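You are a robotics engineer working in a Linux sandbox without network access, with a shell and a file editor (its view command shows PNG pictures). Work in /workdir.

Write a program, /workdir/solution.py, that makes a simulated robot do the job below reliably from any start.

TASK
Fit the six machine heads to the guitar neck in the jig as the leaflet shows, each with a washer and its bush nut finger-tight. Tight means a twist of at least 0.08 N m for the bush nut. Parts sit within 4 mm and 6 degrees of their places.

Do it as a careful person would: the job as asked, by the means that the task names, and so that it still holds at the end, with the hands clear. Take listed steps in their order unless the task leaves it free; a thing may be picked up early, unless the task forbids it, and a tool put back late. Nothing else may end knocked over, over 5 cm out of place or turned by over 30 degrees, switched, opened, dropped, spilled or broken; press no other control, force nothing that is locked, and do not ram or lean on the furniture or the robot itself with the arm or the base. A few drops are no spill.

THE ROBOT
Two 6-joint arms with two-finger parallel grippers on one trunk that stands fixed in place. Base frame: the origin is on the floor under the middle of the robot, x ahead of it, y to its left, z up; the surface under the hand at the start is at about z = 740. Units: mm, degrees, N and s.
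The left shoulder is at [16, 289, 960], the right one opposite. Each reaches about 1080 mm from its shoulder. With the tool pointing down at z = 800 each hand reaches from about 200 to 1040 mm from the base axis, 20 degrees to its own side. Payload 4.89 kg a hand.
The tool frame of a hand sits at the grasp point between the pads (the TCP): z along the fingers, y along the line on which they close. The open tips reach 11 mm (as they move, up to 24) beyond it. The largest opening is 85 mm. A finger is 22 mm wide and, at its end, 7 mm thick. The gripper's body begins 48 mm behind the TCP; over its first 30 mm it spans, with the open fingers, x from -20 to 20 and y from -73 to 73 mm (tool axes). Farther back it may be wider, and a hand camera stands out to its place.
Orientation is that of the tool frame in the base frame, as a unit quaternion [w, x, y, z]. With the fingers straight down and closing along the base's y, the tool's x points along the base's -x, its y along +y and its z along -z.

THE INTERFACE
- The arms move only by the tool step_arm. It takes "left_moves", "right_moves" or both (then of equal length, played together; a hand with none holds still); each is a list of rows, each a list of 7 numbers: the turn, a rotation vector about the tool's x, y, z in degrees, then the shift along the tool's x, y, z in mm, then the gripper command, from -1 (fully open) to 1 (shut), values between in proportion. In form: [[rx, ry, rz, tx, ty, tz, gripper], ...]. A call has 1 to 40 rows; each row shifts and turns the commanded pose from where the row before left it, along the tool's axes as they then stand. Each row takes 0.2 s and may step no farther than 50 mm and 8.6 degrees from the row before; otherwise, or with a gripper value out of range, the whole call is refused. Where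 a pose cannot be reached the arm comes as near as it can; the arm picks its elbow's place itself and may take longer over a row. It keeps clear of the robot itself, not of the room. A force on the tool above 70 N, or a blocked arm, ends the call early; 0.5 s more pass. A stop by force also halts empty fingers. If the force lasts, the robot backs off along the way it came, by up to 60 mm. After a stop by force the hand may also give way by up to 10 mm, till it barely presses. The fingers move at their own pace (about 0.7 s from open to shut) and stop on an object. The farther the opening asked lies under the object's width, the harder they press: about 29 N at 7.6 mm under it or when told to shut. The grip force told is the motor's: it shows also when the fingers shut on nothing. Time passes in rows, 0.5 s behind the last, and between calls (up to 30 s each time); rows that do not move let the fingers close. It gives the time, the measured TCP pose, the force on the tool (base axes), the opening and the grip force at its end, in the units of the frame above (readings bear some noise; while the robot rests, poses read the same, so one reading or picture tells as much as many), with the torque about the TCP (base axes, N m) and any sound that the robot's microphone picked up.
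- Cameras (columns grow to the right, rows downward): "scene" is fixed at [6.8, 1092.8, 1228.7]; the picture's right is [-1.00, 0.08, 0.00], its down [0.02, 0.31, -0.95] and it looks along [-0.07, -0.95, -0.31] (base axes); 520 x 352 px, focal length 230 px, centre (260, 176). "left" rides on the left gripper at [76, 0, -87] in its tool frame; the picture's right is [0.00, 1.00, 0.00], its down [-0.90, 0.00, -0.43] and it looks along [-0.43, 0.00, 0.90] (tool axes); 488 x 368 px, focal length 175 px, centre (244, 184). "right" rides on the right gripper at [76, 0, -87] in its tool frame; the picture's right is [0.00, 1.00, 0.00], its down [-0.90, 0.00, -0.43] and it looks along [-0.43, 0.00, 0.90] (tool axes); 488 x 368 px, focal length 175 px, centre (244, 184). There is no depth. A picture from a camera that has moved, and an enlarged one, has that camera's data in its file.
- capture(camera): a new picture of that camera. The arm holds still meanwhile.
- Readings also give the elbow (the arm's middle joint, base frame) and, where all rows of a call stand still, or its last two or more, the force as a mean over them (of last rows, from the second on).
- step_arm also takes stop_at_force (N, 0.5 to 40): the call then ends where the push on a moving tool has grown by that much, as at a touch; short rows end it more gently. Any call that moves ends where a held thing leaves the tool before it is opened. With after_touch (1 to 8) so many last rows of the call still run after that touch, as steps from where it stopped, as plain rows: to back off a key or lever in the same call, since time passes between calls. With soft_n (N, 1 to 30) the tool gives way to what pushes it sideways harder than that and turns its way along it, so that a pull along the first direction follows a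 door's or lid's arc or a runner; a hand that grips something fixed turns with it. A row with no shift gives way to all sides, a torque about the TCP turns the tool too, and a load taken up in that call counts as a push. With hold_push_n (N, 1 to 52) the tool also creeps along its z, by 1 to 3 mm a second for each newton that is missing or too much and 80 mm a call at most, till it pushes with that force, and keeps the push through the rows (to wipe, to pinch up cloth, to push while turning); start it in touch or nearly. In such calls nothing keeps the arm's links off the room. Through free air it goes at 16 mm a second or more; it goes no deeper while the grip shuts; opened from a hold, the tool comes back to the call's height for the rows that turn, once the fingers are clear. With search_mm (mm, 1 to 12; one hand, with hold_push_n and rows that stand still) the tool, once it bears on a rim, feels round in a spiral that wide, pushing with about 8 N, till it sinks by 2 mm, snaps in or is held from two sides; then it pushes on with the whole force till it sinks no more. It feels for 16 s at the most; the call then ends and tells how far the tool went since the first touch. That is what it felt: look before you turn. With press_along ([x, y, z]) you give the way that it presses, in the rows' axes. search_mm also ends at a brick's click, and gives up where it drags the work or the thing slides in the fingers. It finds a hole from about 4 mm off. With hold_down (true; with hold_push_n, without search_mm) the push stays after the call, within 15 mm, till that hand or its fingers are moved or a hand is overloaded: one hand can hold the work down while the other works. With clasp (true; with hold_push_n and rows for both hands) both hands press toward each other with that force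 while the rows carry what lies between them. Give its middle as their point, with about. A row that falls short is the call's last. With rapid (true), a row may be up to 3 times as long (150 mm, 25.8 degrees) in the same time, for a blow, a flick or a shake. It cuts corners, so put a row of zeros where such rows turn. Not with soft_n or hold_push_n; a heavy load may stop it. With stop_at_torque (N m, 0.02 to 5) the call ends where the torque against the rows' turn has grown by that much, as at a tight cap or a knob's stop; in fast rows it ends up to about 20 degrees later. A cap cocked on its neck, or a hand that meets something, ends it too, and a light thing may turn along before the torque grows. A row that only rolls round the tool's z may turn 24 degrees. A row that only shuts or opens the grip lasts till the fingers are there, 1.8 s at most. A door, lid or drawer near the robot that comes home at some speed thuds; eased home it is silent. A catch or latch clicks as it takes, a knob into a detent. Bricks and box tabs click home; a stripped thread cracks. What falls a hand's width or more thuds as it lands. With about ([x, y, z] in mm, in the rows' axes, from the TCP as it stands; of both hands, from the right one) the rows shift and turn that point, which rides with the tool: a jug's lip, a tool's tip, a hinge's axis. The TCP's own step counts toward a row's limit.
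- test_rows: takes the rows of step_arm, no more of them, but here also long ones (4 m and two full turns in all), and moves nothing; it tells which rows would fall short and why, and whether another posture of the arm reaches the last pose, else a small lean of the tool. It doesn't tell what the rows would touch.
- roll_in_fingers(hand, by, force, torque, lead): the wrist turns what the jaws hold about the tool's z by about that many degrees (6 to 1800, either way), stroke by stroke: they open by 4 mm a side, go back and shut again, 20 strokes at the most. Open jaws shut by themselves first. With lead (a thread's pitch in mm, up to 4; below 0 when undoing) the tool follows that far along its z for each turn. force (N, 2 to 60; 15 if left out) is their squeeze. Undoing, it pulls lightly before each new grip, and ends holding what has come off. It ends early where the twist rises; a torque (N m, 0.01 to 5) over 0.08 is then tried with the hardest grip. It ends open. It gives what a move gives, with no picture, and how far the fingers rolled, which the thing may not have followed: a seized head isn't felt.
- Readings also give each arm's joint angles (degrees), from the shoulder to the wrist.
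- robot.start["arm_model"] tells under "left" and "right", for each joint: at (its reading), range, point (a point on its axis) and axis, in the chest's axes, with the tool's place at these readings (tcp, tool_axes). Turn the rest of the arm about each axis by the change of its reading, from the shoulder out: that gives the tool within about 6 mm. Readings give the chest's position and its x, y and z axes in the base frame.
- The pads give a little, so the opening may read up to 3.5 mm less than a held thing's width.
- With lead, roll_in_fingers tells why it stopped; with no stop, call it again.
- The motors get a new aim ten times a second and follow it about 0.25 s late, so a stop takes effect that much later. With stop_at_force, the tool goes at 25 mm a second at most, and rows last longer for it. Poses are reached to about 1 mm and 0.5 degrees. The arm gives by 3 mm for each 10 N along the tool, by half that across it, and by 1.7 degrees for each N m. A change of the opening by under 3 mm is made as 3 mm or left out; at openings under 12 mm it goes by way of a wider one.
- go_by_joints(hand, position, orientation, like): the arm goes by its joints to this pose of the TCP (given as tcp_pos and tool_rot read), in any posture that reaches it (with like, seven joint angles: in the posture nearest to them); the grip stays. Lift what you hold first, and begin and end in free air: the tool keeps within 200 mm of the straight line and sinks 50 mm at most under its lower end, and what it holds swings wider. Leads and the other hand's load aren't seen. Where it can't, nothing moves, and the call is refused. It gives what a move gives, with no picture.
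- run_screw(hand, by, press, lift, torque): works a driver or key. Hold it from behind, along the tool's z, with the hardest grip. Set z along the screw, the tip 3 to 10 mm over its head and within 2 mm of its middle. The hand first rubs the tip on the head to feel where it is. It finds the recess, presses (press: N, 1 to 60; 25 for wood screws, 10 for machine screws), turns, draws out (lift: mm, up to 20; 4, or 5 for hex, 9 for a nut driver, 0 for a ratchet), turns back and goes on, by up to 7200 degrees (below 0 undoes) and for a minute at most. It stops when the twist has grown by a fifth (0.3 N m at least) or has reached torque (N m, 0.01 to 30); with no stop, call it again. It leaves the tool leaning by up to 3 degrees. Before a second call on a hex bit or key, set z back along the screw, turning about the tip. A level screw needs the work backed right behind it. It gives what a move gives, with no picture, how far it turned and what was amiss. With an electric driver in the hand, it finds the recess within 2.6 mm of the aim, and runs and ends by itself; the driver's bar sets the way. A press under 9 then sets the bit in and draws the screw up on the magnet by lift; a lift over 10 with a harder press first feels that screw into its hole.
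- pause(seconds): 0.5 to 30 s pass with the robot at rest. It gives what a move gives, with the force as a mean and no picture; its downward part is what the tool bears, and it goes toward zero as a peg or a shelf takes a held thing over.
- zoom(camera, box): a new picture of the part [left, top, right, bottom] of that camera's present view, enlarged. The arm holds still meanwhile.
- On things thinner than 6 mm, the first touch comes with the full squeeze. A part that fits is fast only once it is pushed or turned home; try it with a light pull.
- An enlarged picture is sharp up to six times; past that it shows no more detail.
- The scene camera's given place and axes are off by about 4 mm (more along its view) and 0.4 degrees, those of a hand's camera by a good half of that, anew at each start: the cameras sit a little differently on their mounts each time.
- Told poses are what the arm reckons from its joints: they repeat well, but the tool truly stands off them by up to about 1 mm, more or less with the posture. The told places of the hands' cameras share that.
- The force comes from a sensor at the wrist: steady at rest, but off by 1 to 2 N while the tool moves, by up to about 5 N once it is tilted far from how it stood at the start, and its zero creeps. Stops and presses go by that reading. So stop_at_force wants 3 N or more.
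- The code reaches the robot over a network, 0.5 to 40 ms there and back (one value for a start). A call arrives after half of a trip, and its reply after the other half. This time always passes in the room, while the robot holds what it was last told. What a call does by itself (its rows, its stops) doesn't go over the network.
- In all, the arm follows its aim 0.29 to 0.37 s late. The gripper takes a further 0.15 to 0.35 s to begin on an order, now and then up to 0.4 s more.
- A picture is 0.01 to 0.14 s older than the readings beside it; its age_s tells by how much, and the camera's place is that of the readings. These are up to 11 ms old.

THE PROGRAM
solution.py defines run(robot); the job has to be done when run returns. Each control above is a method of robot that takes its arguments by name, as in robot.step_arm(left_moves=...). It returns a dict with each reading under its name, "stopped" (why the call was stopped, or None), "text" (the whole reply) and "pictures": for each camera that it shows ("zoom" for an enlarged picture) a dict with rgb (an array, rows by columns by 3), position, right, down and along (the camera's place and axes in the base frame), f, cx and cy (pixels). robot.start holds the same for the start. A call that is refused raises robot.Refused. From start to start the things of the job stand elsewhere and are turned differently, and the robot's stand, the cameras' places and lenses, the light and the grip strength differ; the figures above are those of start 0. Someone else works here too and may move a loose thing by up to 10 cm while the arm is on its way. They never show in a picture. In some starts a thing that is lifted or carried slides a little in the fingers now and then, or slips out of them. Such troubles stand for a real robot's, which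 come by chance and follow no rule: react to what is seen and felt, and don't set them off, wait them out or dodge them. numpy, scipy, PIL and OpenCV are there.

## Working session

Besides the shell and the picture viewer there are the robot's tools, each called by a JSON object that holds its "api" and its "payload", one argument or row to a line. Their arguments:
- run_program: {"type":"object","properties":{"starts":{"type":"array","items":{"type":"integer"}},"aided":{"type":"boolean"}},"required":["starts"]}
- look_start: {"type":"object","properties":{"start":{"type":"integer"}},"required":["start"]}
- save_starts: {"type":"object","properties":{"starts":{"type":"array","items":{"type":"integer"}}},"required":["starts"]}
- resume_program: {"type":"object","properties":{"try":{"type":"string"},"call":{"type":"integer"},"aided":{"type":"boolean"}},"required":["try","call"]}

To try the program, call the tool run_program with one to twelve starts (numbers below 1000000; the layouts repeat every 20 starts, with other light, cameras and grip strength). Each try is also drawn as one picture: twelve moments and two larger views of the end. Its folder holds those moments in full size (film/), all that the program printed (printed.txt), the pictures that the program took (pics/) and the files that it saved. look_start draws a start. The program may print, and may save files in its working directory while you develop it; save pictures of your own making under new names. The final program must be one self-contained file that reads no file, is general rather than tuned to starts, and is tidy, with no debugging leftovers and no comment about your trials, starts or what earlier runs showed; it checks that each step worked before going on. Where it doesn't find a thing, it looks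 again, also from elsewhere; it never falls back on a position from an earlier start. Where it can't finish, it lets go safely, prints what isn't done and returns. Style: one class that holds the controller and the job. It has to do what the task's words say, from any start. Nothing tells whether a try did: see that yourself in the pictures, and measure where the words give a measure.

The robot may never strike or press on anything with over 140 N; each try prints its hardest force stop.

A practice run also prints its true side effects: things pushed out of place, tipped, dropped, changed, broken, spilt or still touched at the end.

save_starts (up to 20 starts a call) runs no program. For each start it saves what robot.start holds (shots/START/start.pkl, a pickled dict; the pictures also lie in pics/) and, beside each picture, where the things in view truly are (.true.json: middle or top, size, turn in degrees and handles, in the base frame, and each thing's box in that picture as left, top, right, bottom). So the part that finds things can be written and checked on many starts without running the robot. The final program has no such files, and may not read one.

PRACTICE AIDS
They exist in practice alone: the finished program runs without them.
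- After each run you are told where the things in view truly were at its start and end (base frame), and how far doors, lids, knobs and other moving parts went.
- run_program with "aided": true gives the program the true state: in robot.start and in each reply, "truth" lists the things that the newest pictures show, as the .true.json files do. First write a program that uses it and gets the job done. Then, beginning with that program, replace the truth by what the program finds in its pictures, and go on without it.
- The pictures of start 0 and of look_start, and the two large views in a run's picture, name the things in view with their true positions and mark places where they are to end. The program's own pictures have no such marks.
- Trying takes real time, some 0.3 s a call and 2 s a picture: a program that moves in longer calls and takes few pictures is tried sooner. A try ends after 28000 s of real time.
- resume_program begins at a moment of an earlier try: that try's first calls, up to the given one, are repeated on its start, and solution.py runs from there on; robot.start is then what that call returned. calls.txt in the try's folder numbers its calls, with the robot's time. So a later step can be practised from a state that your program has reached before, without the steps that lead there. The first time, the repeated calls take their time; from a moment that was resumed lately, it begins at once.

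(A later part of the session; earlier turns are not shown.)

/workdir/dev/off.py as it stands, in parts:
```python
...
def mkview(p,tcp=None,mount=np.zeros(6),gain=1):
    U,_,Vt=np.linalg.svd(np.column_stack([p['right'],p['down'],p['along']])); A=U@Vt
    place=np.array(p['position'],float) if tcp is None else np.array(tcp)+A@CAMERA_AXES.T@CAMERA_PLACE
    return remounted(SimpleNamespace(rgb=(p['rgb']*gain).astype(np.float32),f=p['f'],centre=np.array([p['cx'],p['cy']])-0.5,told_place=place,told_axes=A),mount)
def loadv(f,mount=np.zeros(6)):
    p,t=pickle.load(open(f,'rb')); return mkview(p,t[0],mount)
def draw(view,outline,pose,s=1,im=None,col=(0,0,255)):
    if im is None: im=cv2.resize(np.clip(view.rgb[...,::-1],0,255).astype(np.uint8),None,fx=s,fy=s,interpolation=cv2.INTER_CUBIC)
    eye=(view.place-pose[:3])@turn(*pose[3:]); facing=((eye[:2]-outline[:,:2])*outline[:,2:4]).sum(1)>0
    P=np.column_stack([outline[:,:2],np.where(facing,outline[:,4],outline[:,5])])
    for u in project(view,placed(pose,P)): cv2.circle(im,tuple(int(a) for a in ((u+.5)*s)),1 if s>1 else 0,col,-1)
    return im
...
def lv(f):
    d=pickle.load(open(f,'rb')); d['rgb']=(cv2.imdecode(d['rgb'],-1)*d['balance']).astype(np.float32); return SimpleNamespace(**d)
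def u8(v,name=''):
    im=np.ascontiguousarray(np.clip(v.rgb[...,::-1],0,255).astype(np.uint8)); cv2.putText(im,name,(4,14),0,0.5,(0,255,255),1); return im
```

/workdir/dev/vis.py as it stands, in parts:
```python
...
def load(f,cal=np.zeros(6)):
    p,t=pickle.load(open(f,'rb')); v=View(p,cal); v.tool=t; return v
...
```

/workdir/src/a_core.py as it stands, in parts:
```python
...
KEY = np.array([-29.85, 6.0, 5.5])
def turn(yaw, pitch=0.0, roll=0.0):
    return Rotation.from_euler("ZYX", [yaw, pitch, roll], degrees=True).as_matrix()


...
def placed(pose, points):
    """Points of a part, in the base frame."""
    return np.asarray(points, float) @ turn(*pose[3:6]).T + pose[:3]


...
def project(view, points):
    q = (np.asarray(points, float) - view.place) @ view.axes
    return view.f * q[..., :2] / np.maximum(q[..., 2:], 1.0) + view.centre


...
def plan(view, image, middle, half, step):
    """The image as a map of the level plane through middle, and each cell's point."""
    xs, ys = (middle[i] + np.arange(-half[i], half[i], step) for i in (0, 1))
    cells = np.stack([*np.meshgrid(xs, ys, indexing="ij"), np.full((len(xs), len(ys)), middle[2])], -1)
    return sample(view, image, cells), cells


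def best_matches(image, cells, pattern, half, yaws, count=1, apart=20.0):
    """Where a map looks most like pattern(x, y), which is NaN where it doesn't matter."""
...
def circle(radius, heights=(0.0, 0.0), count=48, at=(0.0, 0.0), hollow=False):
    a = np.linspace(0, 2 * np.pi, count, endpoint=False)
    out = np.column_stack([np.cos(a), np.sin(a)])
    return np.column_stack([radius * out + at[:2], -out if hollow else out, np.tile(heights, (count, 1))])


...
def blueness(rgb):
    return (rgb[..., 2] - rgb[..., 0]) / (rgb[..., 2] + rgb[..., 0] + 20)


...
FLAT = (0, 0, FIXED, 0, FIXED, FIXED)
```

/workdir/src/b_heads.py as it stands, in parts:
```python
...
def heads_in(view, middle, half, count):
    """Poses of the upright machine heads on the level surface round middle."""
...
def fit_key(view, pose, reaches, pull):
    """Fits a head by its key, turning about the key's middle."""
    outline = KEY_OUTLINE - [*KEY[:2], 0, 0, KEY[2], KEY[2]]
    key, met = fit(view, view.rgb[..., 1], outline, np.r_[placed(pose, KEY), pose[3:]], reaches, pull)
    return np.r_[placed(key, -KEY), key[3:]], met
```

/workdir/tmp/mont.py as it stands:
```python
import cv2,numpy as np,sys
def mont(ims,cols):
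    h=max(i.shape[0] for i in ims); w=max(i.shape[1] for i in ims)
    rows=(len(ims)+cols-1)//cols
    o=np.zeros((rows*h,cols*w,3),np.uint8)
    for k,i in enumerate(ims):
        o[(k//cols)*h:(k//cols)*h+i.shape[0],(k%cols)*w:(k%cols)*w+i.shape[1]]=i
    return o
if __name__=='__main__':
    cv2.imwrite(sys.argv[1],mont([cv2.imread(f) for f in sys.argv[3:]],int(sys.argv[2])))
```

{"api": "resume_program", "payload": {
  "try": "008_start0",
  "call": 14
}}

```text
start 0: the program ran to its end; ended at 96 s after 47 calls; force stops 0; side effects: none; picture: runs/010_start0/film.png
truly, at the start (base frame, mm): guitar neck middle [692.0, -105.0, 779.0], turned -92.0 degrees; machine head middle [386.0, -199.0, 759.0], turned 177.0 degrees; washer middle [392.0, 129.0, 757.0], turned -90.0 degrees; machine head middle [440.0, -165.0, 759.0], turned 153.0 degrees; washer middle [392.0, 87.0, 757.0], turned -90.0 degrees; machine head middle [397.0, -285.0, 759.0], turned -164.0 degrees; washer middle [392.0, 45.0, 757.0], turned -90.0 degrees; machine head middle [409.0, -471.0, 759.0], turned -40.0 degrees; washer middle [392.0, 3.0, 757.0], turned -90.0 degrees; machine head middle [415.0, -347.0, 759.0], turned 95.0 degrees; washer middle [392.0, -39.0, 757.0], turned -90.0 degrees; machine head middle [434.0, -399.0, 759.0], turned 82.0 degrees; washer middle [392.0, -81.0, 757.0], turned -90.0 degrees; bush nut middle [426.0, 129.0, 753.0], turned -90.0 degrees; bush nut middle [426.0, 87.0, 753.0], turned -90.0 degrees; bush nut middle [426.0, 45.0, 753.0], turned -90.0 degrees
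truly, at the end (base frame, mm): guitar neck middle [692.0, -105.0, 779.0], turned -92.0 degrees; washer middle [392.0, 129.0, 757.0], turned -90.0 degrees; washer middle [392.0, 87.0, 757.0], turned -90.0 degrees; bush nut middle [426.0, 129.0, 753.0], turned -90.0 degrees; bush nut middle [426.0, 87.0, 753.0], turned -90.0 degrees; peg board middle [409.0, 24.0, 749.0], turned -90.0 degrees; neck stand middle [692.0, -114.0, 753.0], turned -92.0 degrees; white parts box lid flap middle [552.0, 315.0, 741.0], turned to 0.0 degrees (shut 90.0, open 0.0); white parts box right back ear middle [440.0, 515.0, 741.0], turned to 0.0 degrees (shut 90.0, open 0.0); white parts box right side middle [440.0, 622.0, 741.0], turned to -0.0 degrees (shut 90.0, open 0.0); white parts box right lid wing middle [450.0, 409.0, 741.0], turned to 0.0 degrees (shut 90.0, open 0.0); white parts box back wall middle [552.0, 515.0, 741.0], turned to -0.0 degrees (shut 90.0, open 0.0); white parts box middle [552.0, 622.0, 741.0], turned -180.0 degrees; white parts box lid middle [552.0, 413.0, 741.0], turned to 0.0 degrees (shut 90.0, open 0.0); white parts box right front ear middle [440.0, 729.0, 741.0], turned to -0.0 degrees (shut 90.0, open 0.0); white parts box left back ear middle [664.0, 515.0, 741.0], turned to 0.0 degrees (shut 90.0, open 0.0)
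truly, parts that move: white parts box right back ear turns from 90 (shut) to 0 (open) degrees: 0 at the start, 0 to 0 on the way, 0 at the end; white parts box right side turns from 90 (shut) to 0 (open) degrees: -0 at the start, -0 to -0 on the way, -0 at the end; white parts box lid flap turns from 90 (shut) to 0 (open) degrees: 0 at the start, 0 to 0 on the way, 0 at the end; white parts box right lid wing turns from 90 (shut) to 0 (open) degrees: 0 at the start, 0 to 0 on the way, 0 at the end; white parts box back wall turns from 90 (shut) to 0 (open) degrees: -0 at the start, -0 to -0 on the way, -0 at the end; white parts box lid turns from 90 (shut) to 0 (open) degrees: 0 at the start, 0 to 0 on the way, 0 at the end; white parts box right front ear turns from 90 (shut) to 0 (open) degrees: -0 at the start, -0 to -0 on the way, -0 at the end; white parts box left back ear turns from 90 (shut) to 0 (open) degrees: 0 at the start, 0 to 0 on the way, 0 at the end
.9, 31.8]
wig y [574.8, 58.7, 817.5] [0.0, 0.003, 1.0, 0.001] [31.9, 39.6, 0.0, 86.0, 125.7, 89.9, 32.2]
wig y [574.8, 58.7, 817.4] [0.0, 0.002, 1.0, 0.001] [31.9, 39.6, 0.0, 86.0, 125.7, 89.9, 32.1]
wig y [574.8, 58.7, 817.4] [0.0, 0.003, 1.0, 0.001] [31.9, 39.6, 0.0, 86.0, 125.6, 89.9, 32.3]
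wig y [574.7, 58.7, 817.3] [0.0, 0.0, 1.0, 0.001] [31.9, 39.6, 0.0, 86.0, 125.6, 89.9, 31.9]
wig y [574.8, 58.6, 817.3] [0.0, 0.001, 1.0, 0.001] [31.9, 39.6, 0.0, 86.0, 125.6, 89.9, 31.9]
wig y [575.1, 57.6, 817.4] [0.0, 0.001, 1.0, 0.002] [31.8, 39.5, 0.0, 86.1, 125.7, 89.9, 31.8]
wig y [575.0, 57.6, 817.4] [0.0, 0.002, 1.0, 0.001] [31.8, 39.5, 0.0, 86.1, 125.7, 89.9, 32.0]
wig y [575.0, 57.6, 817.4] [0.0, 0.003, 1.0, 0.001] [31.8, 39.5, 0.0, 86.1, 125.7, 89.9, 32.1]
tiny y [575.1, 57.6, 817.2] [0.0, 0.003, 1.0, 0.001] [31.8, 39.6, 0.0, 86.1, 125.7, 89.9, 32.2]
tiny y [575.1, 57.6, 817.3] [0.0, 0.003, 1.0, 0.001] [31.8, 39.6, 0.0, 86.1, 125.7, 89.9, 32.2]
.14 y [575.1, 58.6, 817.3] [0.0, 0.003, 1.0, 0.001] [31.9, 39.6, 0.0, 85.9, 125.6, 89.9, 32.2]
.14 y [575.0, 59.5, 817.3] [0.0, 0.003, 1.0, 0.001] [31.9, 39.7, 0.0, 85.8, 125.5, 89.9, 32.3]
.14 y [575.1, 60.7, 817.4] [0.0, 0.003, 1.0, 0.001] [32.0, 39.8, 0.0, 85.6, 125.5, 89.9, 32.4]
hop yaw [575.1, 60.7, 817.5] [0.0, 0.003, 1.0, 0.001] [32.0, 39.8, 0.0, 85.6, 125.5, 89.9, 32.4]
hop yaw [575.1, 60.7, 817.6] [0.0, 0.003, 1.0, 0.001] [32.0, 39.8, 0.0, 85.6, 125.5, 89.9, 32.4]
hop yaw [575.1, 60.7, 817.4] [0.0, 0.003, 1.0, 0.001] [32.0, 39.8, 0.0, 85.6, 125.5, 89.9, 32.4]
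hop yaw [575.1, 60.7, 817.4] [0.0, 0.003, 1.0, 0.001] [32.0, 39.8, 0.0, 85.6, 125.5, 89.9, 32.4]
hop yaw [575.1, 60.7, 817.5] [0.0, 0.008, 1.0, 0.001] [32.0, 39.8, 0.0, 85.6, 125.4, 89.9, 32.9]
hop yaw [575.2, 60.8, 817.5] [0.0, 0.008, 1.0, 0.001] [32.0, 39.8, 0.0, 85.6, 125.4, 89.9, 32.9]
hop yaw [575.3, 60.8, 817.4] [0.0, 0.008, 1.0, 0.001] [32.0, 39.8, 0.0, 85.6, 125.4, 89.9, 32.9]
side y [575.3, 60.8, 816.7] [0.0, 0.008, 1.0, 0.001] [32.0, 39.9, 0.0, 85.6, 125.5, 89.9, 32.9]
side y [574.9, 60.5, 817.0] [0.0, 0.008, 1.0, 0.002] [32.0, 39.8, 0.0, 85.7, 125.5, 89.8, 32.9]
side y [575.2, 61.0, 817.2] [0.0, 0.008, 1.0, 0.002] [32.0, 39.8, 0.0, 85.6, 125.5, 89.9, 32.9]
side y [575.3, 61.2, 817.3] [0.0, 0.008, 1.0, 0.002] [32.0, 39.9, 0.0, 85.5, 125.4, 89.9, 32.9]
side y [575.0, 61.1, 816.7] [0.0, 0.008, 1.0, 0.001] [32.0, 39.9, 0.0, 85.6, 125.5, 89.8, 32.9]
side y [575.0, 61.2, 817.1] [0.0, 0.008, 1.0, 0.002] [32.1, 39.9, 0.0, 85.5, 125.5, 89.8, 32.9]
```

```bash
cd /workdir; head -14 runs/010*/printed.txt
```

```text
s [573.3, 56.8, 817.4] [0.0, -0.001, 1.0, 0.001] [31.8, 39.3, 0.0, 86.5, 125.9, 89.9, 31.7]
hop y [573.4, 57.0, 817.6] [0.0, -0.001, 1.0, 0.001] [31.8, 39.3, 0.0, 86.5, 125.9, 89.9, 31.7]
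hop y [573.5, 57.2, 817.3] [0.0, -0.001, 1.0, 0.001] [31.8, 39.4, 0.0, 86.4, 125.9, 89.9, 31.7]
hop y [573.4, 57.2, 816.6] [0.0, -0.001, 1.0, 0.001] [31.8, 39.4, 0.0, 86.4, 125.9, 89.9, 31.7]
hop y [573.5, 57.4, 816.9] [0.0, -0.001, 1.0, 0.001] [31.9, 39.4, 0.0, 86.4, 125.9, 89.9, 31.7]
hop y [573.4, 57.4, 816.8] [0.0, -0.001, 1.0, 0.001] [31.9, 39.4, 0.0, 86.4, 125.9, 89.9, 31.7]
hop y [573.5, 58.4, 816.9] [0.0, -0.001, 1.0, 0.001] [31.9, 39.5, 0.0, 86.2, 125.8, 89.9, 31.8]
hop y [573.5, 58.4, 816.9] [0.0, -0.001, 1.0, 0.001] [31.9, 39.5, 0.0, 86.2, 125.8, 89.9, 31.8]
hop y [573.5, 58.4, 816.8] [0.0, -0.001, 1.0, 0.001] [31.9, 39.5, 0.0, 86.2, 125.8, 89.9, 31.8]
hop y [573.5, 58.4, 816.9] [0.0, -0.001, 1.0, 0.001] [31.9, 39.5, 0.0, 86.2, 125.8, 89.9, 31.8]
hop y [573.3, 58.5, 817.0] [0.0, -0.001, 1.0, 0.001] [31.9, 39.5, 0.0, 86.2, 125.8, 89.9, 31.8]
hop x [573.3, 58.5, 817.2] [0.0, -0.001, 1.0, 0.001] [31.9, 39.5, 0.0, 86.2, 125.8, 89.9, 31.8]
hop x [573.3, 58.5, 817.3] [0.0, -0.001, 1.0, 0.001] [31.9, 39.5, 0.0, 86.2, 125.8, 89.9, 31.8]
hop x [573.4, 58.7, 817.1] [0.0, -0.001, 1.0, 0.001] [32.0, 39.5, 0.0, 86.2, 125.8, 89.9, 31.8]
```

```bash
cd /workdir; cat > src/c_rings.py <<'E'


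def roundness(view, image, middle, half, step, radii):
    """A map of how well circles of these radii, round each cell, follow the picture's edges."""
    flat, cells = plan(view, image, middle, np.add(half, max(radii) + 1), step)
    flat = np.log(np.maximum(flat, 0) + 20)
    gx, gy = (np.nan_to_num(ndimage.gaussian_filter(flat, 1.0, order=order)) for order in ((1, 0), (0, 1)))
    strength = gx ** 2 + gy ** 2 + 0.02 ** 2
    n = int(max(radii) / step) + 2
    x, y = np.mgrid[-n:n + 1, -n:n + 1] * step
    ring = sum(np.exp(-((np.hypot(x, y) - radius) / step) ** 2) / radius for radius in radii)
    angle = 2 * np.arctan2(y, x)
    score = sum(cv2.filter2D((field / strength).astype(np.float32), -1, (ring * wave / ring.sum()).astype(np.float32))
                for field, wave in ((gx ** 2 - gy ** 2, np.cos(angle)), (2 * gx * gy, np.sin(angle))))
    return np.where(np.all(np.abs(cells - middle)[..., :2] <= half, -1), score, -1.0), cells


def post_top(view, guess, reach):
    """The middle of a post's top near guess, and how round it looks."""
    score, cells = roundness(view, view.rgb[..., 1], guess, (reach, reach), 0.15, (2.0, 2.95))
    at = np.unravel_index(score.argmax(), score.shape)
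    return cells[at], score[at]
E
cat > tmp/a.py <<'E'
exec(open('/workdir/dev/off.py').read())
ims=[]
for f in sorted(glob.glob('runs/008*/v*_seat_head.pkl'))[1::2]+sorted(glob.glob('runs/008*/v*_pick_head.pkl'))[::2]:
    v=lv(f); tip,A=v.tool
    z=v.jig[2]-(12 if 'pick' in f else 0)
    yaw=np.degrees(np.arctan2(-A[0,1],A[1,1]))
    g=np.r_[tip[:2],z,yaw,0,0]
    hs=heads_in(v,placed(g,KEY*[1,1,0]),(15,15),1)
    p,m=fit_key(v,hs[0] if hs else g,(3,1.5,.8),FLAT)
    t,s=post_top(v,p[:3]+[0,0,38],6)
    print(f[5:],len(hs),round(m,2),(t-p[:3])@turn(p[3]),round(s,2))
    im=draw(v,circle(2,count=16),np.r_[t,0,0,0],2); u=(project(v,t)*2).astype(int)
    im=cv2.getRectSubPix(im,(160,160),tuple(map(float,u))); ims.append(im)
cv2.imwrite('tmp/a.png',mont(ims,7))
E
python3 tmp/a.py
```

```text
008_start0/v040_seat_head.pkl 0 1.0 [ 0.049  0.2   38.   ] 0.46
008_start0/v060_seat_head.pkl 0 1.0 [-3.2    0.254 38.   ] 0.76
008_start0/v084_seat_head.pkl 1 1.0 [-0.2    0.099 38.   ] 0.48
008_start0/v102_seat_head.pkl 0 1.0 [-0.351  0.096 38.   ] 0.48
008_start0/v122_seat_head.pkl 0 1.0 [-0.25   0.049 38.   ] 0.55
008_start9/v032_seat_head.pkl 1 1.0 [-0.2  0.1 38. ] 0.32
008_start9/v048_seat_head.pkl 1 0.98 [-0.501  0.248 38.   ] 0.36
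008_start9/v068_seat_head.pkl 1 1.0 [-3.2    0.114 38.   ] 0.66
008_start9/v084_seat_head.pkl 1 1.0 [-0.25   0.051 38.   ] 0.5
008_start0/v025_pick_head.pkl 1 1.0 [-0.052  0.047 38.   ] 0.43
008_start0/v043_pick_head.pkl 1 1.0 [-0.467 -0.064 38.   ] 0.46
008_start0/v070_pick_head.pkl 1 1.0 [-0.053  0.047 38.   ] 0.47
008_start0/v088_pick_head.pkl 1 1.0 [-0.233  0.219 38.   ] 0.35
008_start9/v021_pick_head.pkl 1 1.0 [-1.798  0.382 38.   ] 0.22
008_start9/v050_pick_head.pkl 1 0.98 [-0.451  0.238 38.   ] 0.2
008_start9/v054_pick_head.pkl 1 1.0 [-1.705  0.377 38.   ] 0.26
008_start9/v088_pick_head.pkl 1 1.0 [-1.789  0.472 38.   ] 0.23
008_start9/v094_pick_head.pkl 1 0.98 [-1.729  0.152 38.   ] 0.23
008_start9/v098_pick_head.pkl 0 0.22 [ 2.119  1.382 38.   ] 0.25
008_start9/v104_pick_head.pkl 1 1.0 [-0.138  0.176 38.   ] 0.26
```

View /workdir/tmp/a.png

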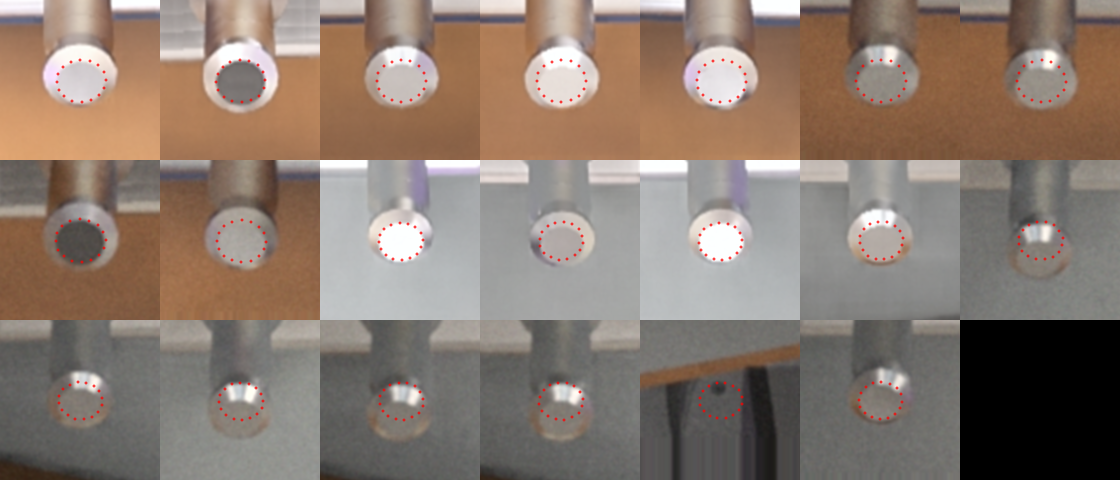

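```bash
cd /workdir; grep -v "\] key" runs/008_start9/printed.txt | head -70
```

```text
[5.0 #3] jig 0.7 [648. 154. 752.   0.   0.   0.]
[13.2 #7] nests [648.71 153.24 753.28   0.02   0.29  -0.04] 0.984
[15.4 #9] nests [648.93 153.32 753.44   0.01   0.15   0.08] 1.0
[18.8 #11] nests [650.83 156.82 753.51   0.01  -0.08  -0.06] 0.919
[22.9 #13] nests [646.11 159.33 753.59   0.    -0.09   0.23] 0.995
[25.1 #15] nests [645.92 159.67 753.41  -0.    -0.34  -0.09] 0.979
[25.1 #15] mount [  3.38  -2.6    0.29  -0.19  -0.12   0.04 647.15 156.28 752.1   -0.08   0.    -0.  ] 0.107
[25.1 #15] STATE cal
[40.2 #22] align [-0.06  0.31 -0.4 ]
[41.7 #23] gripped head [520.24 -42.6  740.1  348.92  -0.     0.  ] 5.5 [-0.2, -0.1, -0.8]
[45.2 #24] carried None 5.5
[45.2 #25] in hand [-0.06 -0.04  0.    0.01 -0.    0.  ] 0.778
[45.2 #25] foot [ 0.24  0.   18.3 ] twist -0.801 -0.865
[46.1 #26] align [ 0.59  0.13 -0.5 ]
[47.0 #27] align [-0.61  0.22 -0.2 ]
[47.9 #28] align [-0.21  0.12 -0.2 ]
[50.2 #29] seated [-0.8  -0.22  0.  ] -0.382 [-1.8, -1.2, 7.4]
[53.4 #32] check [-0.47 -0.11  0.   -0.08 -0.    0.  ] 0.81
[58.5 #35] align [-0.3  -0.68  0.2 ]
[59.8 #36] gripped head [509.69 -87.98 740.1    1.54  -0.     0.  ] 5.5 [-0.1, 0.0, -0.4]
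[63.3 #37] carried None 5.5
[63.3 #38] in hand [-0.14 -0.06  0.    0.33 -0.    0.  ] 0.778
[63.3 #38] foot [ 0.49  0.   17.8 ] twist -1.366 -1.461
[64.2 #39] align [ 0.31 -0.67 -0.2 ]
[65.1 #40] align [-0.29 -0.27 -0.  ]
[66.0 #41] align [-0.29  0.73 -0.2 ]
[66.9 #42] align [ 0.41 -0.17  0.1 ]
[67.8 #43] align [0.31 0.03 0.1 ]
[70.7 #45] seated [-0.71  0.27  1.6 ] 0.085 [-0.8, -0.2, -1.2]
[73.5 #48] check [-0.46  0.18  0.   -0.03 -0.    0.  ] 0.762
[83.8 #55] align [ 0.09 -0.03  0.1 ]
[85.1 #56] gripped head [ 503.44 -256.43  740.1    -0.93   -0.      0.  ] 5.5 [-0.3, -0.1, 0.0]
[89.2 #57] carried None 5.5
[89.2 #58] in hand [-0.39 -0.15  0.   -0.21 -0.    0.  ] 0.778
[89.2 #58] foot [ 0.19  0.   17.8 ] twist 1.919 1.609
[90.1 #59] align [ 0.58  0.13 -0.  ]
[91.0 #60] align [-0.52  0.03  0.1 ]
[91.9 #61] align [-0.52  0.03  0.1 ]
[92.8 #62] align [0.48 0.03 0.4 ]
[93.7 #63] align [0.38 0.03 0.3 ]
[96.7 #65] seated [0.4  0.07 2.9 ] 0.046 [0.3, 0.1, 0.6]
[99.5 #68] check [ 0.46 -0.    0.    0.17 -0.   -0.  ] 0.873
[105.6 #71] align [ 0.49 -0.28  0.1 ]
[106.9 #72] gripped head [ 507.99 -413.77  740.1   312.89   -0.      0.  ] 5.5 [0.2, -0.5, -0.4]
[114.8 #73] carried None 5.5
[114.8 #74] in hand [ 0.56 -0.22  0.    0.88 -0.    0.  ] 0.762
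[114.8 #74] foot [-0.12  0.   17.9 ] twist -0.488 -0.078
[115.7 #75] align [-0.59  0.34  0.1 ]
[116.6 #76] align [-0.59  0.25 -0.1 ]
[117.5 #77] align [ 0.41 -0.86 -0.1 ]
[118.4 #78] align [ 0.51  0.35 -0.1 ]
[119.3 #79] align [-0.59  0.24  0.2 ]
[122.1 #81] seated [0.58 0.17 0.3 ] 0.389 [0.4, -0.1, 0.5]
[124.9 #84] check [ 0.18  0.23  0.    0.52 -0.    0.  ] 0.778
Traceback (most recent call last):
  File "solution.py", line 588, in run
    j.find_jig(); j.calibrate(); j.save('cal'); j.fit_heads(); j.save('heads')
                                                ~~~~~~~~~~~^^
  File "solution.py", line 546, in fit_heads
    raise RuntimeError(f"{len(empty)} machine heads are not in their nests")
RuntimeError: 2 machine heads are not in their nests
```

```bash
cd /workdir; ls runs/00[2-6]_start0/*.pkl | tr '\n' ' '; cat > tmp/a.py <<'E'
exec(open('/workdir/dev/off.py').read())
ims=[]
for f in sorted(glob.glob('runs/00[2-6]_start0/*.pkl')):
    try: v=loadv(f)
    except Exception as e: continue
    v.rgb=cv2.resize(v.rgb,(200,151),interpolation=cv2.INTER_AREA); ims.append(u8(v,f[5:8]+os.path.basename(f)[:-4]))
cv2.imwrite('tmp/a.png',mont(ims,8))
E
python3 tmp/a.py
```

```text
runs/002_start0/heads.pkl runs/002_start0/headsz.pkl runs/002_start0/leaf.pkl runs/002_start0/leaf2.pkl runs/002_start0/leafz.pkl runs/002_start0/leafz2.pkl runs/002_start0/nests.pkl runs/002_start0/nestsz.pkl runs/002_start0/tray.pkl runs/002_start0/trayz.pkl runs/003_start0/h_a.pkl runs/003_start0/h_a_w.pkl runs/003_start0/h_b.pkl runs/003_start0/h_b_w.pkl runs/003_start0/h_c.pkl runs/003_start0/h_c_w.pkl runs/003_start0/h_top.pkl runs/003_start0/h_top_w.pkl runs/003_start0/heel_a.pkl runs/003_start0/heel_a_w.pkl runs/003_start0/heel_b.pkl runs/003_start0/heel_b_w.pkl runs/003_start0/leaf2.pkl runs/003_start0/leafz0.pkl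 runs/003_start0/leafz1.pkl runs/003_start0/leafz2.pkl runs/003_start0/leafz3.pkl runs/003_start0/leafz4.pkl runs/003_start0/leafz5.pkl runs/003_start0/neck_a.pkl runs/003_start0/neck_a_w.pkl runs/003_start0/nest_a.pkl runs/003_start0/nest_a_w.pkl runs/003_start0/nest_b.pkl runs/003_start0/nest_b_w.pkl runs/003_start0/nest_top.pkl runs/003_start0/nest_top_w.pkl runs/003_start0/nut_a.pkl runs/003_start0/nut_a_w.pkl runs/003_start0/nut_b.pkl runs/003_start0/nut_b_w.pkl runs/003_start0/nut_top.pkl runs/003_start0/nut_top_w.pkl runs/003_start0/saddle_a.pkl runs/003_start0/saddle_a_w.pkl runs/003_start0/saddle_b.pkl runs/003_start0/saddle_b_w.pkl runs/003_start0/saddle_top.pkl runs/003_start0/saddle_top_w.pkl runs/003_start0/stock_a.pkl runs/003_start0/stock_a_w.pkl runs/003_start0/stock_b.pkl runs/003_start0/stock_b_w.pkl runs/003_start0/stock_top.pkl runs/003_start0/stock_top_w.pkl runs/004_start0/cal0.pkl runs/004_start0/cal0_w.pkl runs/004_start0/cal1.pkl runs/004_start0/cal1_w.pkl runs/004_start0/cal2.pkl runs/004_start0/cal2_w.pkl runs/004_start0/cal3.pkl runs/004_start0/cal3_w.pkl runs/004_start0/cal4.pkl runs/004_start0/cal4_w.pkl runs/004_start0/cal5.pkl runs/004_start0/cal5_w.pkl runs/004_start0/fing-0.5_w.pkl runs/004_start0/fing-1_w.pkl runs/004_start0/fing0.3.pkl runs/004_start0/fing0.3_w.pkl runs/004_start0/fing0.5.pkl runs/004_start0/fing0.5_w.pkl runs/004_start0/fing0.65.pkl runs/004_start0/fing0.65_w.pkl runs/004_start0/fing0.75.pkl runs/004_start0/fing0.75_w.pkl runs/004_start0/fing0.85.pkl runs/004_start0/fing0.85_w.pkl runs/004_start0/fing0_w.pkl runs/004_start0/fing1.pkl runs/004_start0/fing1_w.pkl runs/005_start0/cal0.pkl runs/005_start0/cal0_w.pkl runs/005_start0/cal1.pkl runs/005_start0/cal1_w.pkl runs/005_start0/cal2.pkl runs/005_start0/cal2_w.pkl runs/005_start0/cal3.pkl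 runs/005_start0/cal3_w.pkl runs/005_start0/cal4_w.pkl runs/005_start0/st0.pkl runs/005_start0/st1.pkl runs/005_start0/st2.pkl runs/005_start0/st3.pkl runs/006_start0/cal0.pkl runs/006_start0/cal0_w.pkl runs/006_start0/cal1.pkl runs/006_start0/cal10.pkl runs/006_start0/cal10_w.pkl runs/006_start0/cal11.pkl runs/006_start0/cal11_w.pkl runs/006_start0/cal12.pkl runs/006_start0/cal12_w.pkl runs/006_start0/cal13.pkl runs/006_start0/cal13_w.pkl runs/006_start0/cal14.pkl runs/006_start0/cal14_w.pkl runs/006_start0/cal15.pkl runs/006_start0/cal15_w.pkl runs/006_start0/cal16.pkl runs/006_start0/cal16_w.pkl runs/006_start0/cal17.pkl runs/006_start0/cal17_w.pkl runs/006_start0/cal18.pkl runs/006_start0/cal18_w.pkl runs/006_start0/cal19.pkl runs/006_start0/cal19_w.pkl runs/006_start0/cal1_w.pkl runs/006_start0/cal2.pkl runs/006_start0/cal20.pkl runs/006_start0/cal20_w.pkl runs/006_start0/cal21.pkl runs/006_start0/cal21_w.pkl runs/006_start0/cal2_w.pkl runs/006_start0/cal3.pkl runs/006_start0/cal3_w.pkl runs/006_start0/cal4.pkl runs/006_start0/cal4_w.pkl runs/006_start0/cal5.pkl runs/006_start0/cal5_w.pkl runs/006_start0/cal6.pkl runs/006_start0/cal6_w.pkl runs/006_start0/cal7.pkl runs/006_start0/cal7_w.pkl runs/006_start0/cal8.pkl runs/006_start0/cal8_w.pkl runs/006_start0/cal9.pkl runs/006_start0/cal9_w.pkl runs/006_start0/st0.pkl runs/006_start0/st1.pkl runs/006_start0/st10.pkl runs/006_start0/st11.pkl runs/006_start0/st12.pkl runs/006_start0/st13.pkl runs/006_start0/st14.pkl runs/006_start0/st15.pkl runs/006_start0/st16.pkl runs/006_start0/st17.pkl runs/006_start0/st18.pkl runs/006_start0/st19.pkl runs/006_start0/st2.pkl runs/006_start0/st20.pkl runs/006_start0/st21.pkl runs/006_start0/st3.pkl runs/006_start0/st4.pkl runs/006_start0/st5.pkl runs/006_start0/st6.pkl runs/006_start0/st7.pkl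 runs/006_start0/st8.pkl runs/006_start0/st9.pkl 
```

View /workdir/tmp/a.png

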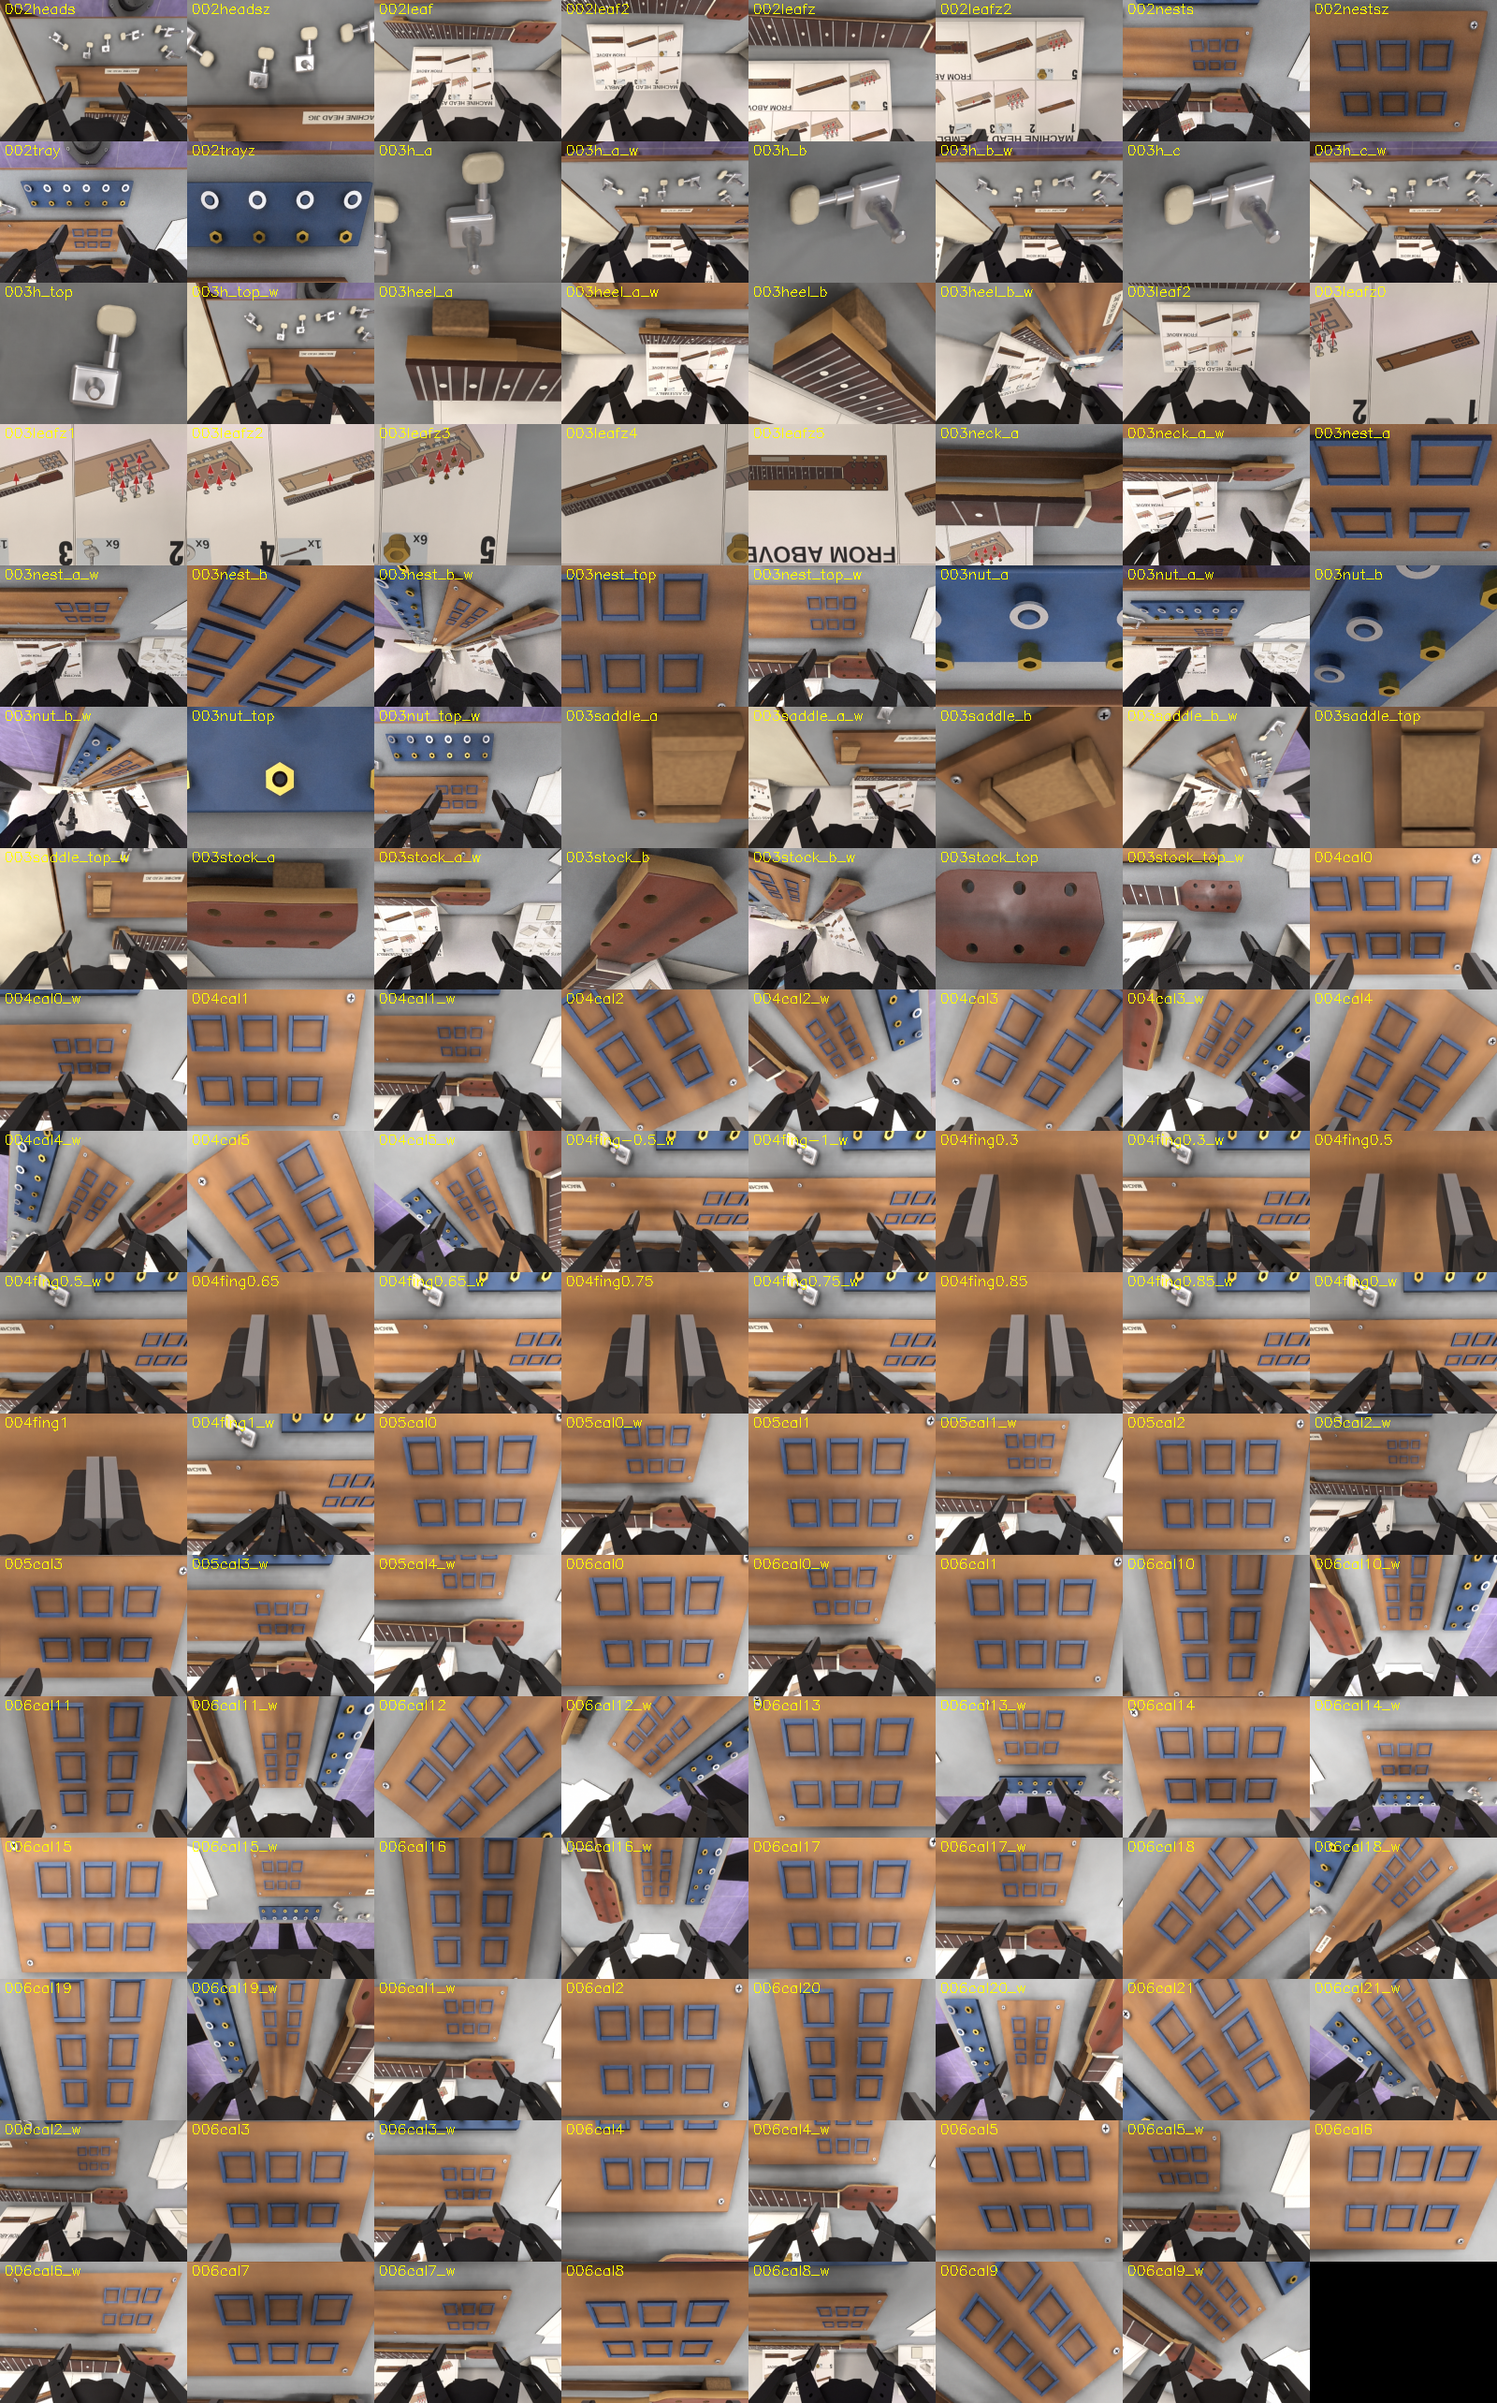

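```bash
cd /workdir; cat > tmp/a.py <<'E'
exec(open('/workdir/dev/off.py').read())
ims=[u8(loadv('runs/003_start0/%s.pkl'%n),n) for n in ('stock_top','stock_b','neck_a','heel_a','saddle_b','saddle_top')]
cv2.imwrite('tmp/a.png',mont(ims,3))
E
python3 tmp/a.py
```

```text
(no output)
```

View /workdir/tmp/a.png

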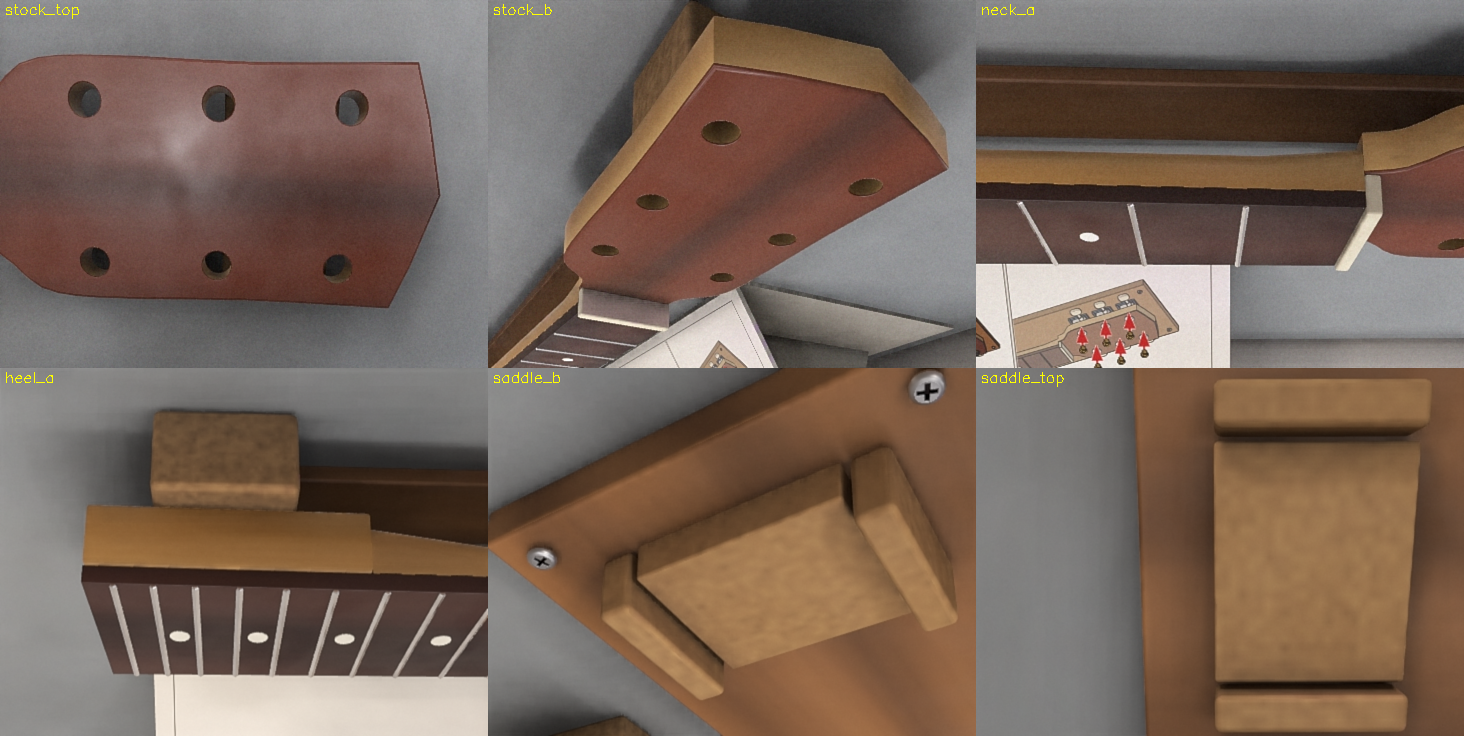

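```bash
cd /workdir; python3 - <<'E'
import json,glob,numpy as np
for s in range(20):
    T={}
    for f in glob.glob(f'shots/{s}/pics/*.true.json'):
        d=json.load(open(f))
        if s==0 and not T: print(str(d)[:400])
        for t in (d if isinstance(d,list) else d['things']): T[t['name']]=t
    def g(n):
        t=[v for k,v in T.items() if n in k]
        return t[0] if t else None
    if s==0: print(list(T))
    j=g('jig'); m=lambda t:np.array(t.get('middle') or t.get('top'))
    print(s,m(j),*[ (n,(m(g(n))-m(j)).round().tolist(),g(n).get('turn')) if g(n) else None for n in ('guitar neck','peg board')])
E
```

```text
{'time_s': 0.0, 'things': [{'name': 'guitar neck', 'centre': [692.0, -105.0, 779.0], 'size': [625.0, 80.0, 27.0], 'yaw': -92.0, 'tilt': 0, 'foot_top_z': [766.0, 793.0], 'box': [64, 172, 146, 222]}, {'name': 'machine head', 'centre': [386.0, -199.0, 759.0], 'size': [27.0, 47.0, 38.0], 'yaw': 177.0, 'tilt': 0, 'foot_top_z': [740.0, 778.0]}, {'name': 'washer', 'centre': [392.0, 129.0, 757.0], 'size':
['guitar neck', 'machine head', 'washer', 'bush nut']Traceback (most recent call last):
  File "<stdin>", line 13, in <module>
  File "<stdin>", line 12, in <lambda>
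AttributeError: 'NoneType' object has no attribute 'get'
```

```bash
cd /workdir; cat > tmp/a.py <<'E'
exec(open('/workdir/dev/off.py').read())
for s in range(20):
    T=[]
    for f in glob.glob(f'shots/{s}/pics/*.true.json'): T+=json.load(open(f))['things']
    st=pickle.load(open(f'shots/{s}/start.pkl','rb'))
    best=(0,None)
    for h in ('left','right'):
        v=mkview(st['pictures'][h]); b,c=plan(v,blueness(v.rgb),(620,60,752),(220,350),2.0)
        best=max(best,best_matches(b,c,nests_pattern,(65,80),[0])[0],key=lambda a:a[0])
    j=best[1][:2]
    n=[t for t in T if t['name']=='guitar neck'][0]; a=np.radians(n['yaw'])
    holes=np.array(n['centre'][:2])-236*np.array([np.cos(a),np.sin(a)])
    W=np.unique([t['centre'][:2] for t in T if t['name']=='washer'],axis=0)
    H=np.unique([t['centre'][:2] for t in T if t['name']=='machine head'],axis=0)-j
    print(s,j,'holes',(holes-j).round(),n['yaw']+90,'washers',len(W),(W.mean(0)-j).round(),'heads',len(H),H.min(0),H.max(0))
E
python3 tmp/a.py
```

```text
0 [548.  54.] holes [152.  77.] -2.0 washers 6 [-156.  -30.] heads 6 [-162. -525.] [-108. -219.]
1 [548. 156.] holes [134.  14.] 3.0 washers 6 [-144.   13.] heads 6 [-181. -522.] [-113. -198.]
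2 [594.   8.] holes [181. -29.] -4.0 washers 6 [-152.   18.] heads 6 [-164. -559.] [-112. -164.]
3 [546. 108.] holes [182. -27.] -1.0 washers 6 [-139.  -32.] heads 6 [-166. -512.] [ -90. -196.]
4 [542. 158.] holes [131. -62.] 3.0 washers 5 [-147.  -63.] heads 6 [-155. -539.] [ -82. -238.]
5 [546. 108.] holes [136.  13.] -2.0 washers 6 [-152.   -9.] heads 2 [-111. -257.] [-102. -191.]
6 [646. 154.] holes [146. -63.] 4.0 washers 6 [-128.   -3.] heads 6 [-162. -597.] [ -90. -226.]
7 [642.  64.] holes [140.  43.] 3.0 washers 6 [-138.  -17.] heads 6 [-162. -531.] [ -81. -252.]
8 [648. 152.] holes [180. -73.] -5.0 washers 6 [-142.  -20.] heads 6 [-153. -595.] [-70. 174.]
9 [650. 158.] holes [159. -43.] -4.0 washers 6 [-148.   -6.] heads 6 [-159. -561.] [-114. -196.]
10 [596.   8.] holes [139.  22.] -2.0 washers 6 [-140.   27.] heads 6 [-169. -531.] [-100. -210.]
11 [646. 206.] holes [126.  80.] 5.0 washers 6 [-143.  -18.] heads 6 [-177. -517.] [ -91. -218.]
12 [598.  56.] holes [146. -73.] -1.0 washers 5 [-151.  -32.] heads 6 [-155. -520.] [-110. -178.]
13 [548. 206.] holes [145.  45.] -2.0 washers 6 [-144.   27.] heads 5 [-137. -549.] [-108. -237.]
14 [650.  54.] holes [155.  15.] 1.0 washers 6 [-138.    1.] heads 6 [-171. -507.] [ -95. -160.]
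15 [698. 206.] holes [154. -68.] 3.0 washers 6 [-148.    2.] heads 6 [-177. -606.] [-107. -183.]
16 [596. 108.] holes [185.  29.] 0.0 washers 6 [-144.  -17.] heads 6 [-165. -535.] [ -92. -187.]
17 [546. 104.] holes [ 135. -100.] -2.0 washers 6 [-135.   34.] heads 6 [-150. -539.] [-122. -171.]
18 [544. 160.] holes [152. -35.] -1.0 washers 5 [-132.  -44.] heads 5 [-162. -432.] [-100. -192.]
19 [544. 110.] holes [126. 120.] 0.0 washers 6 [-140.  -18.] heads 6 [-139. -581.] [-103. -197.]
```

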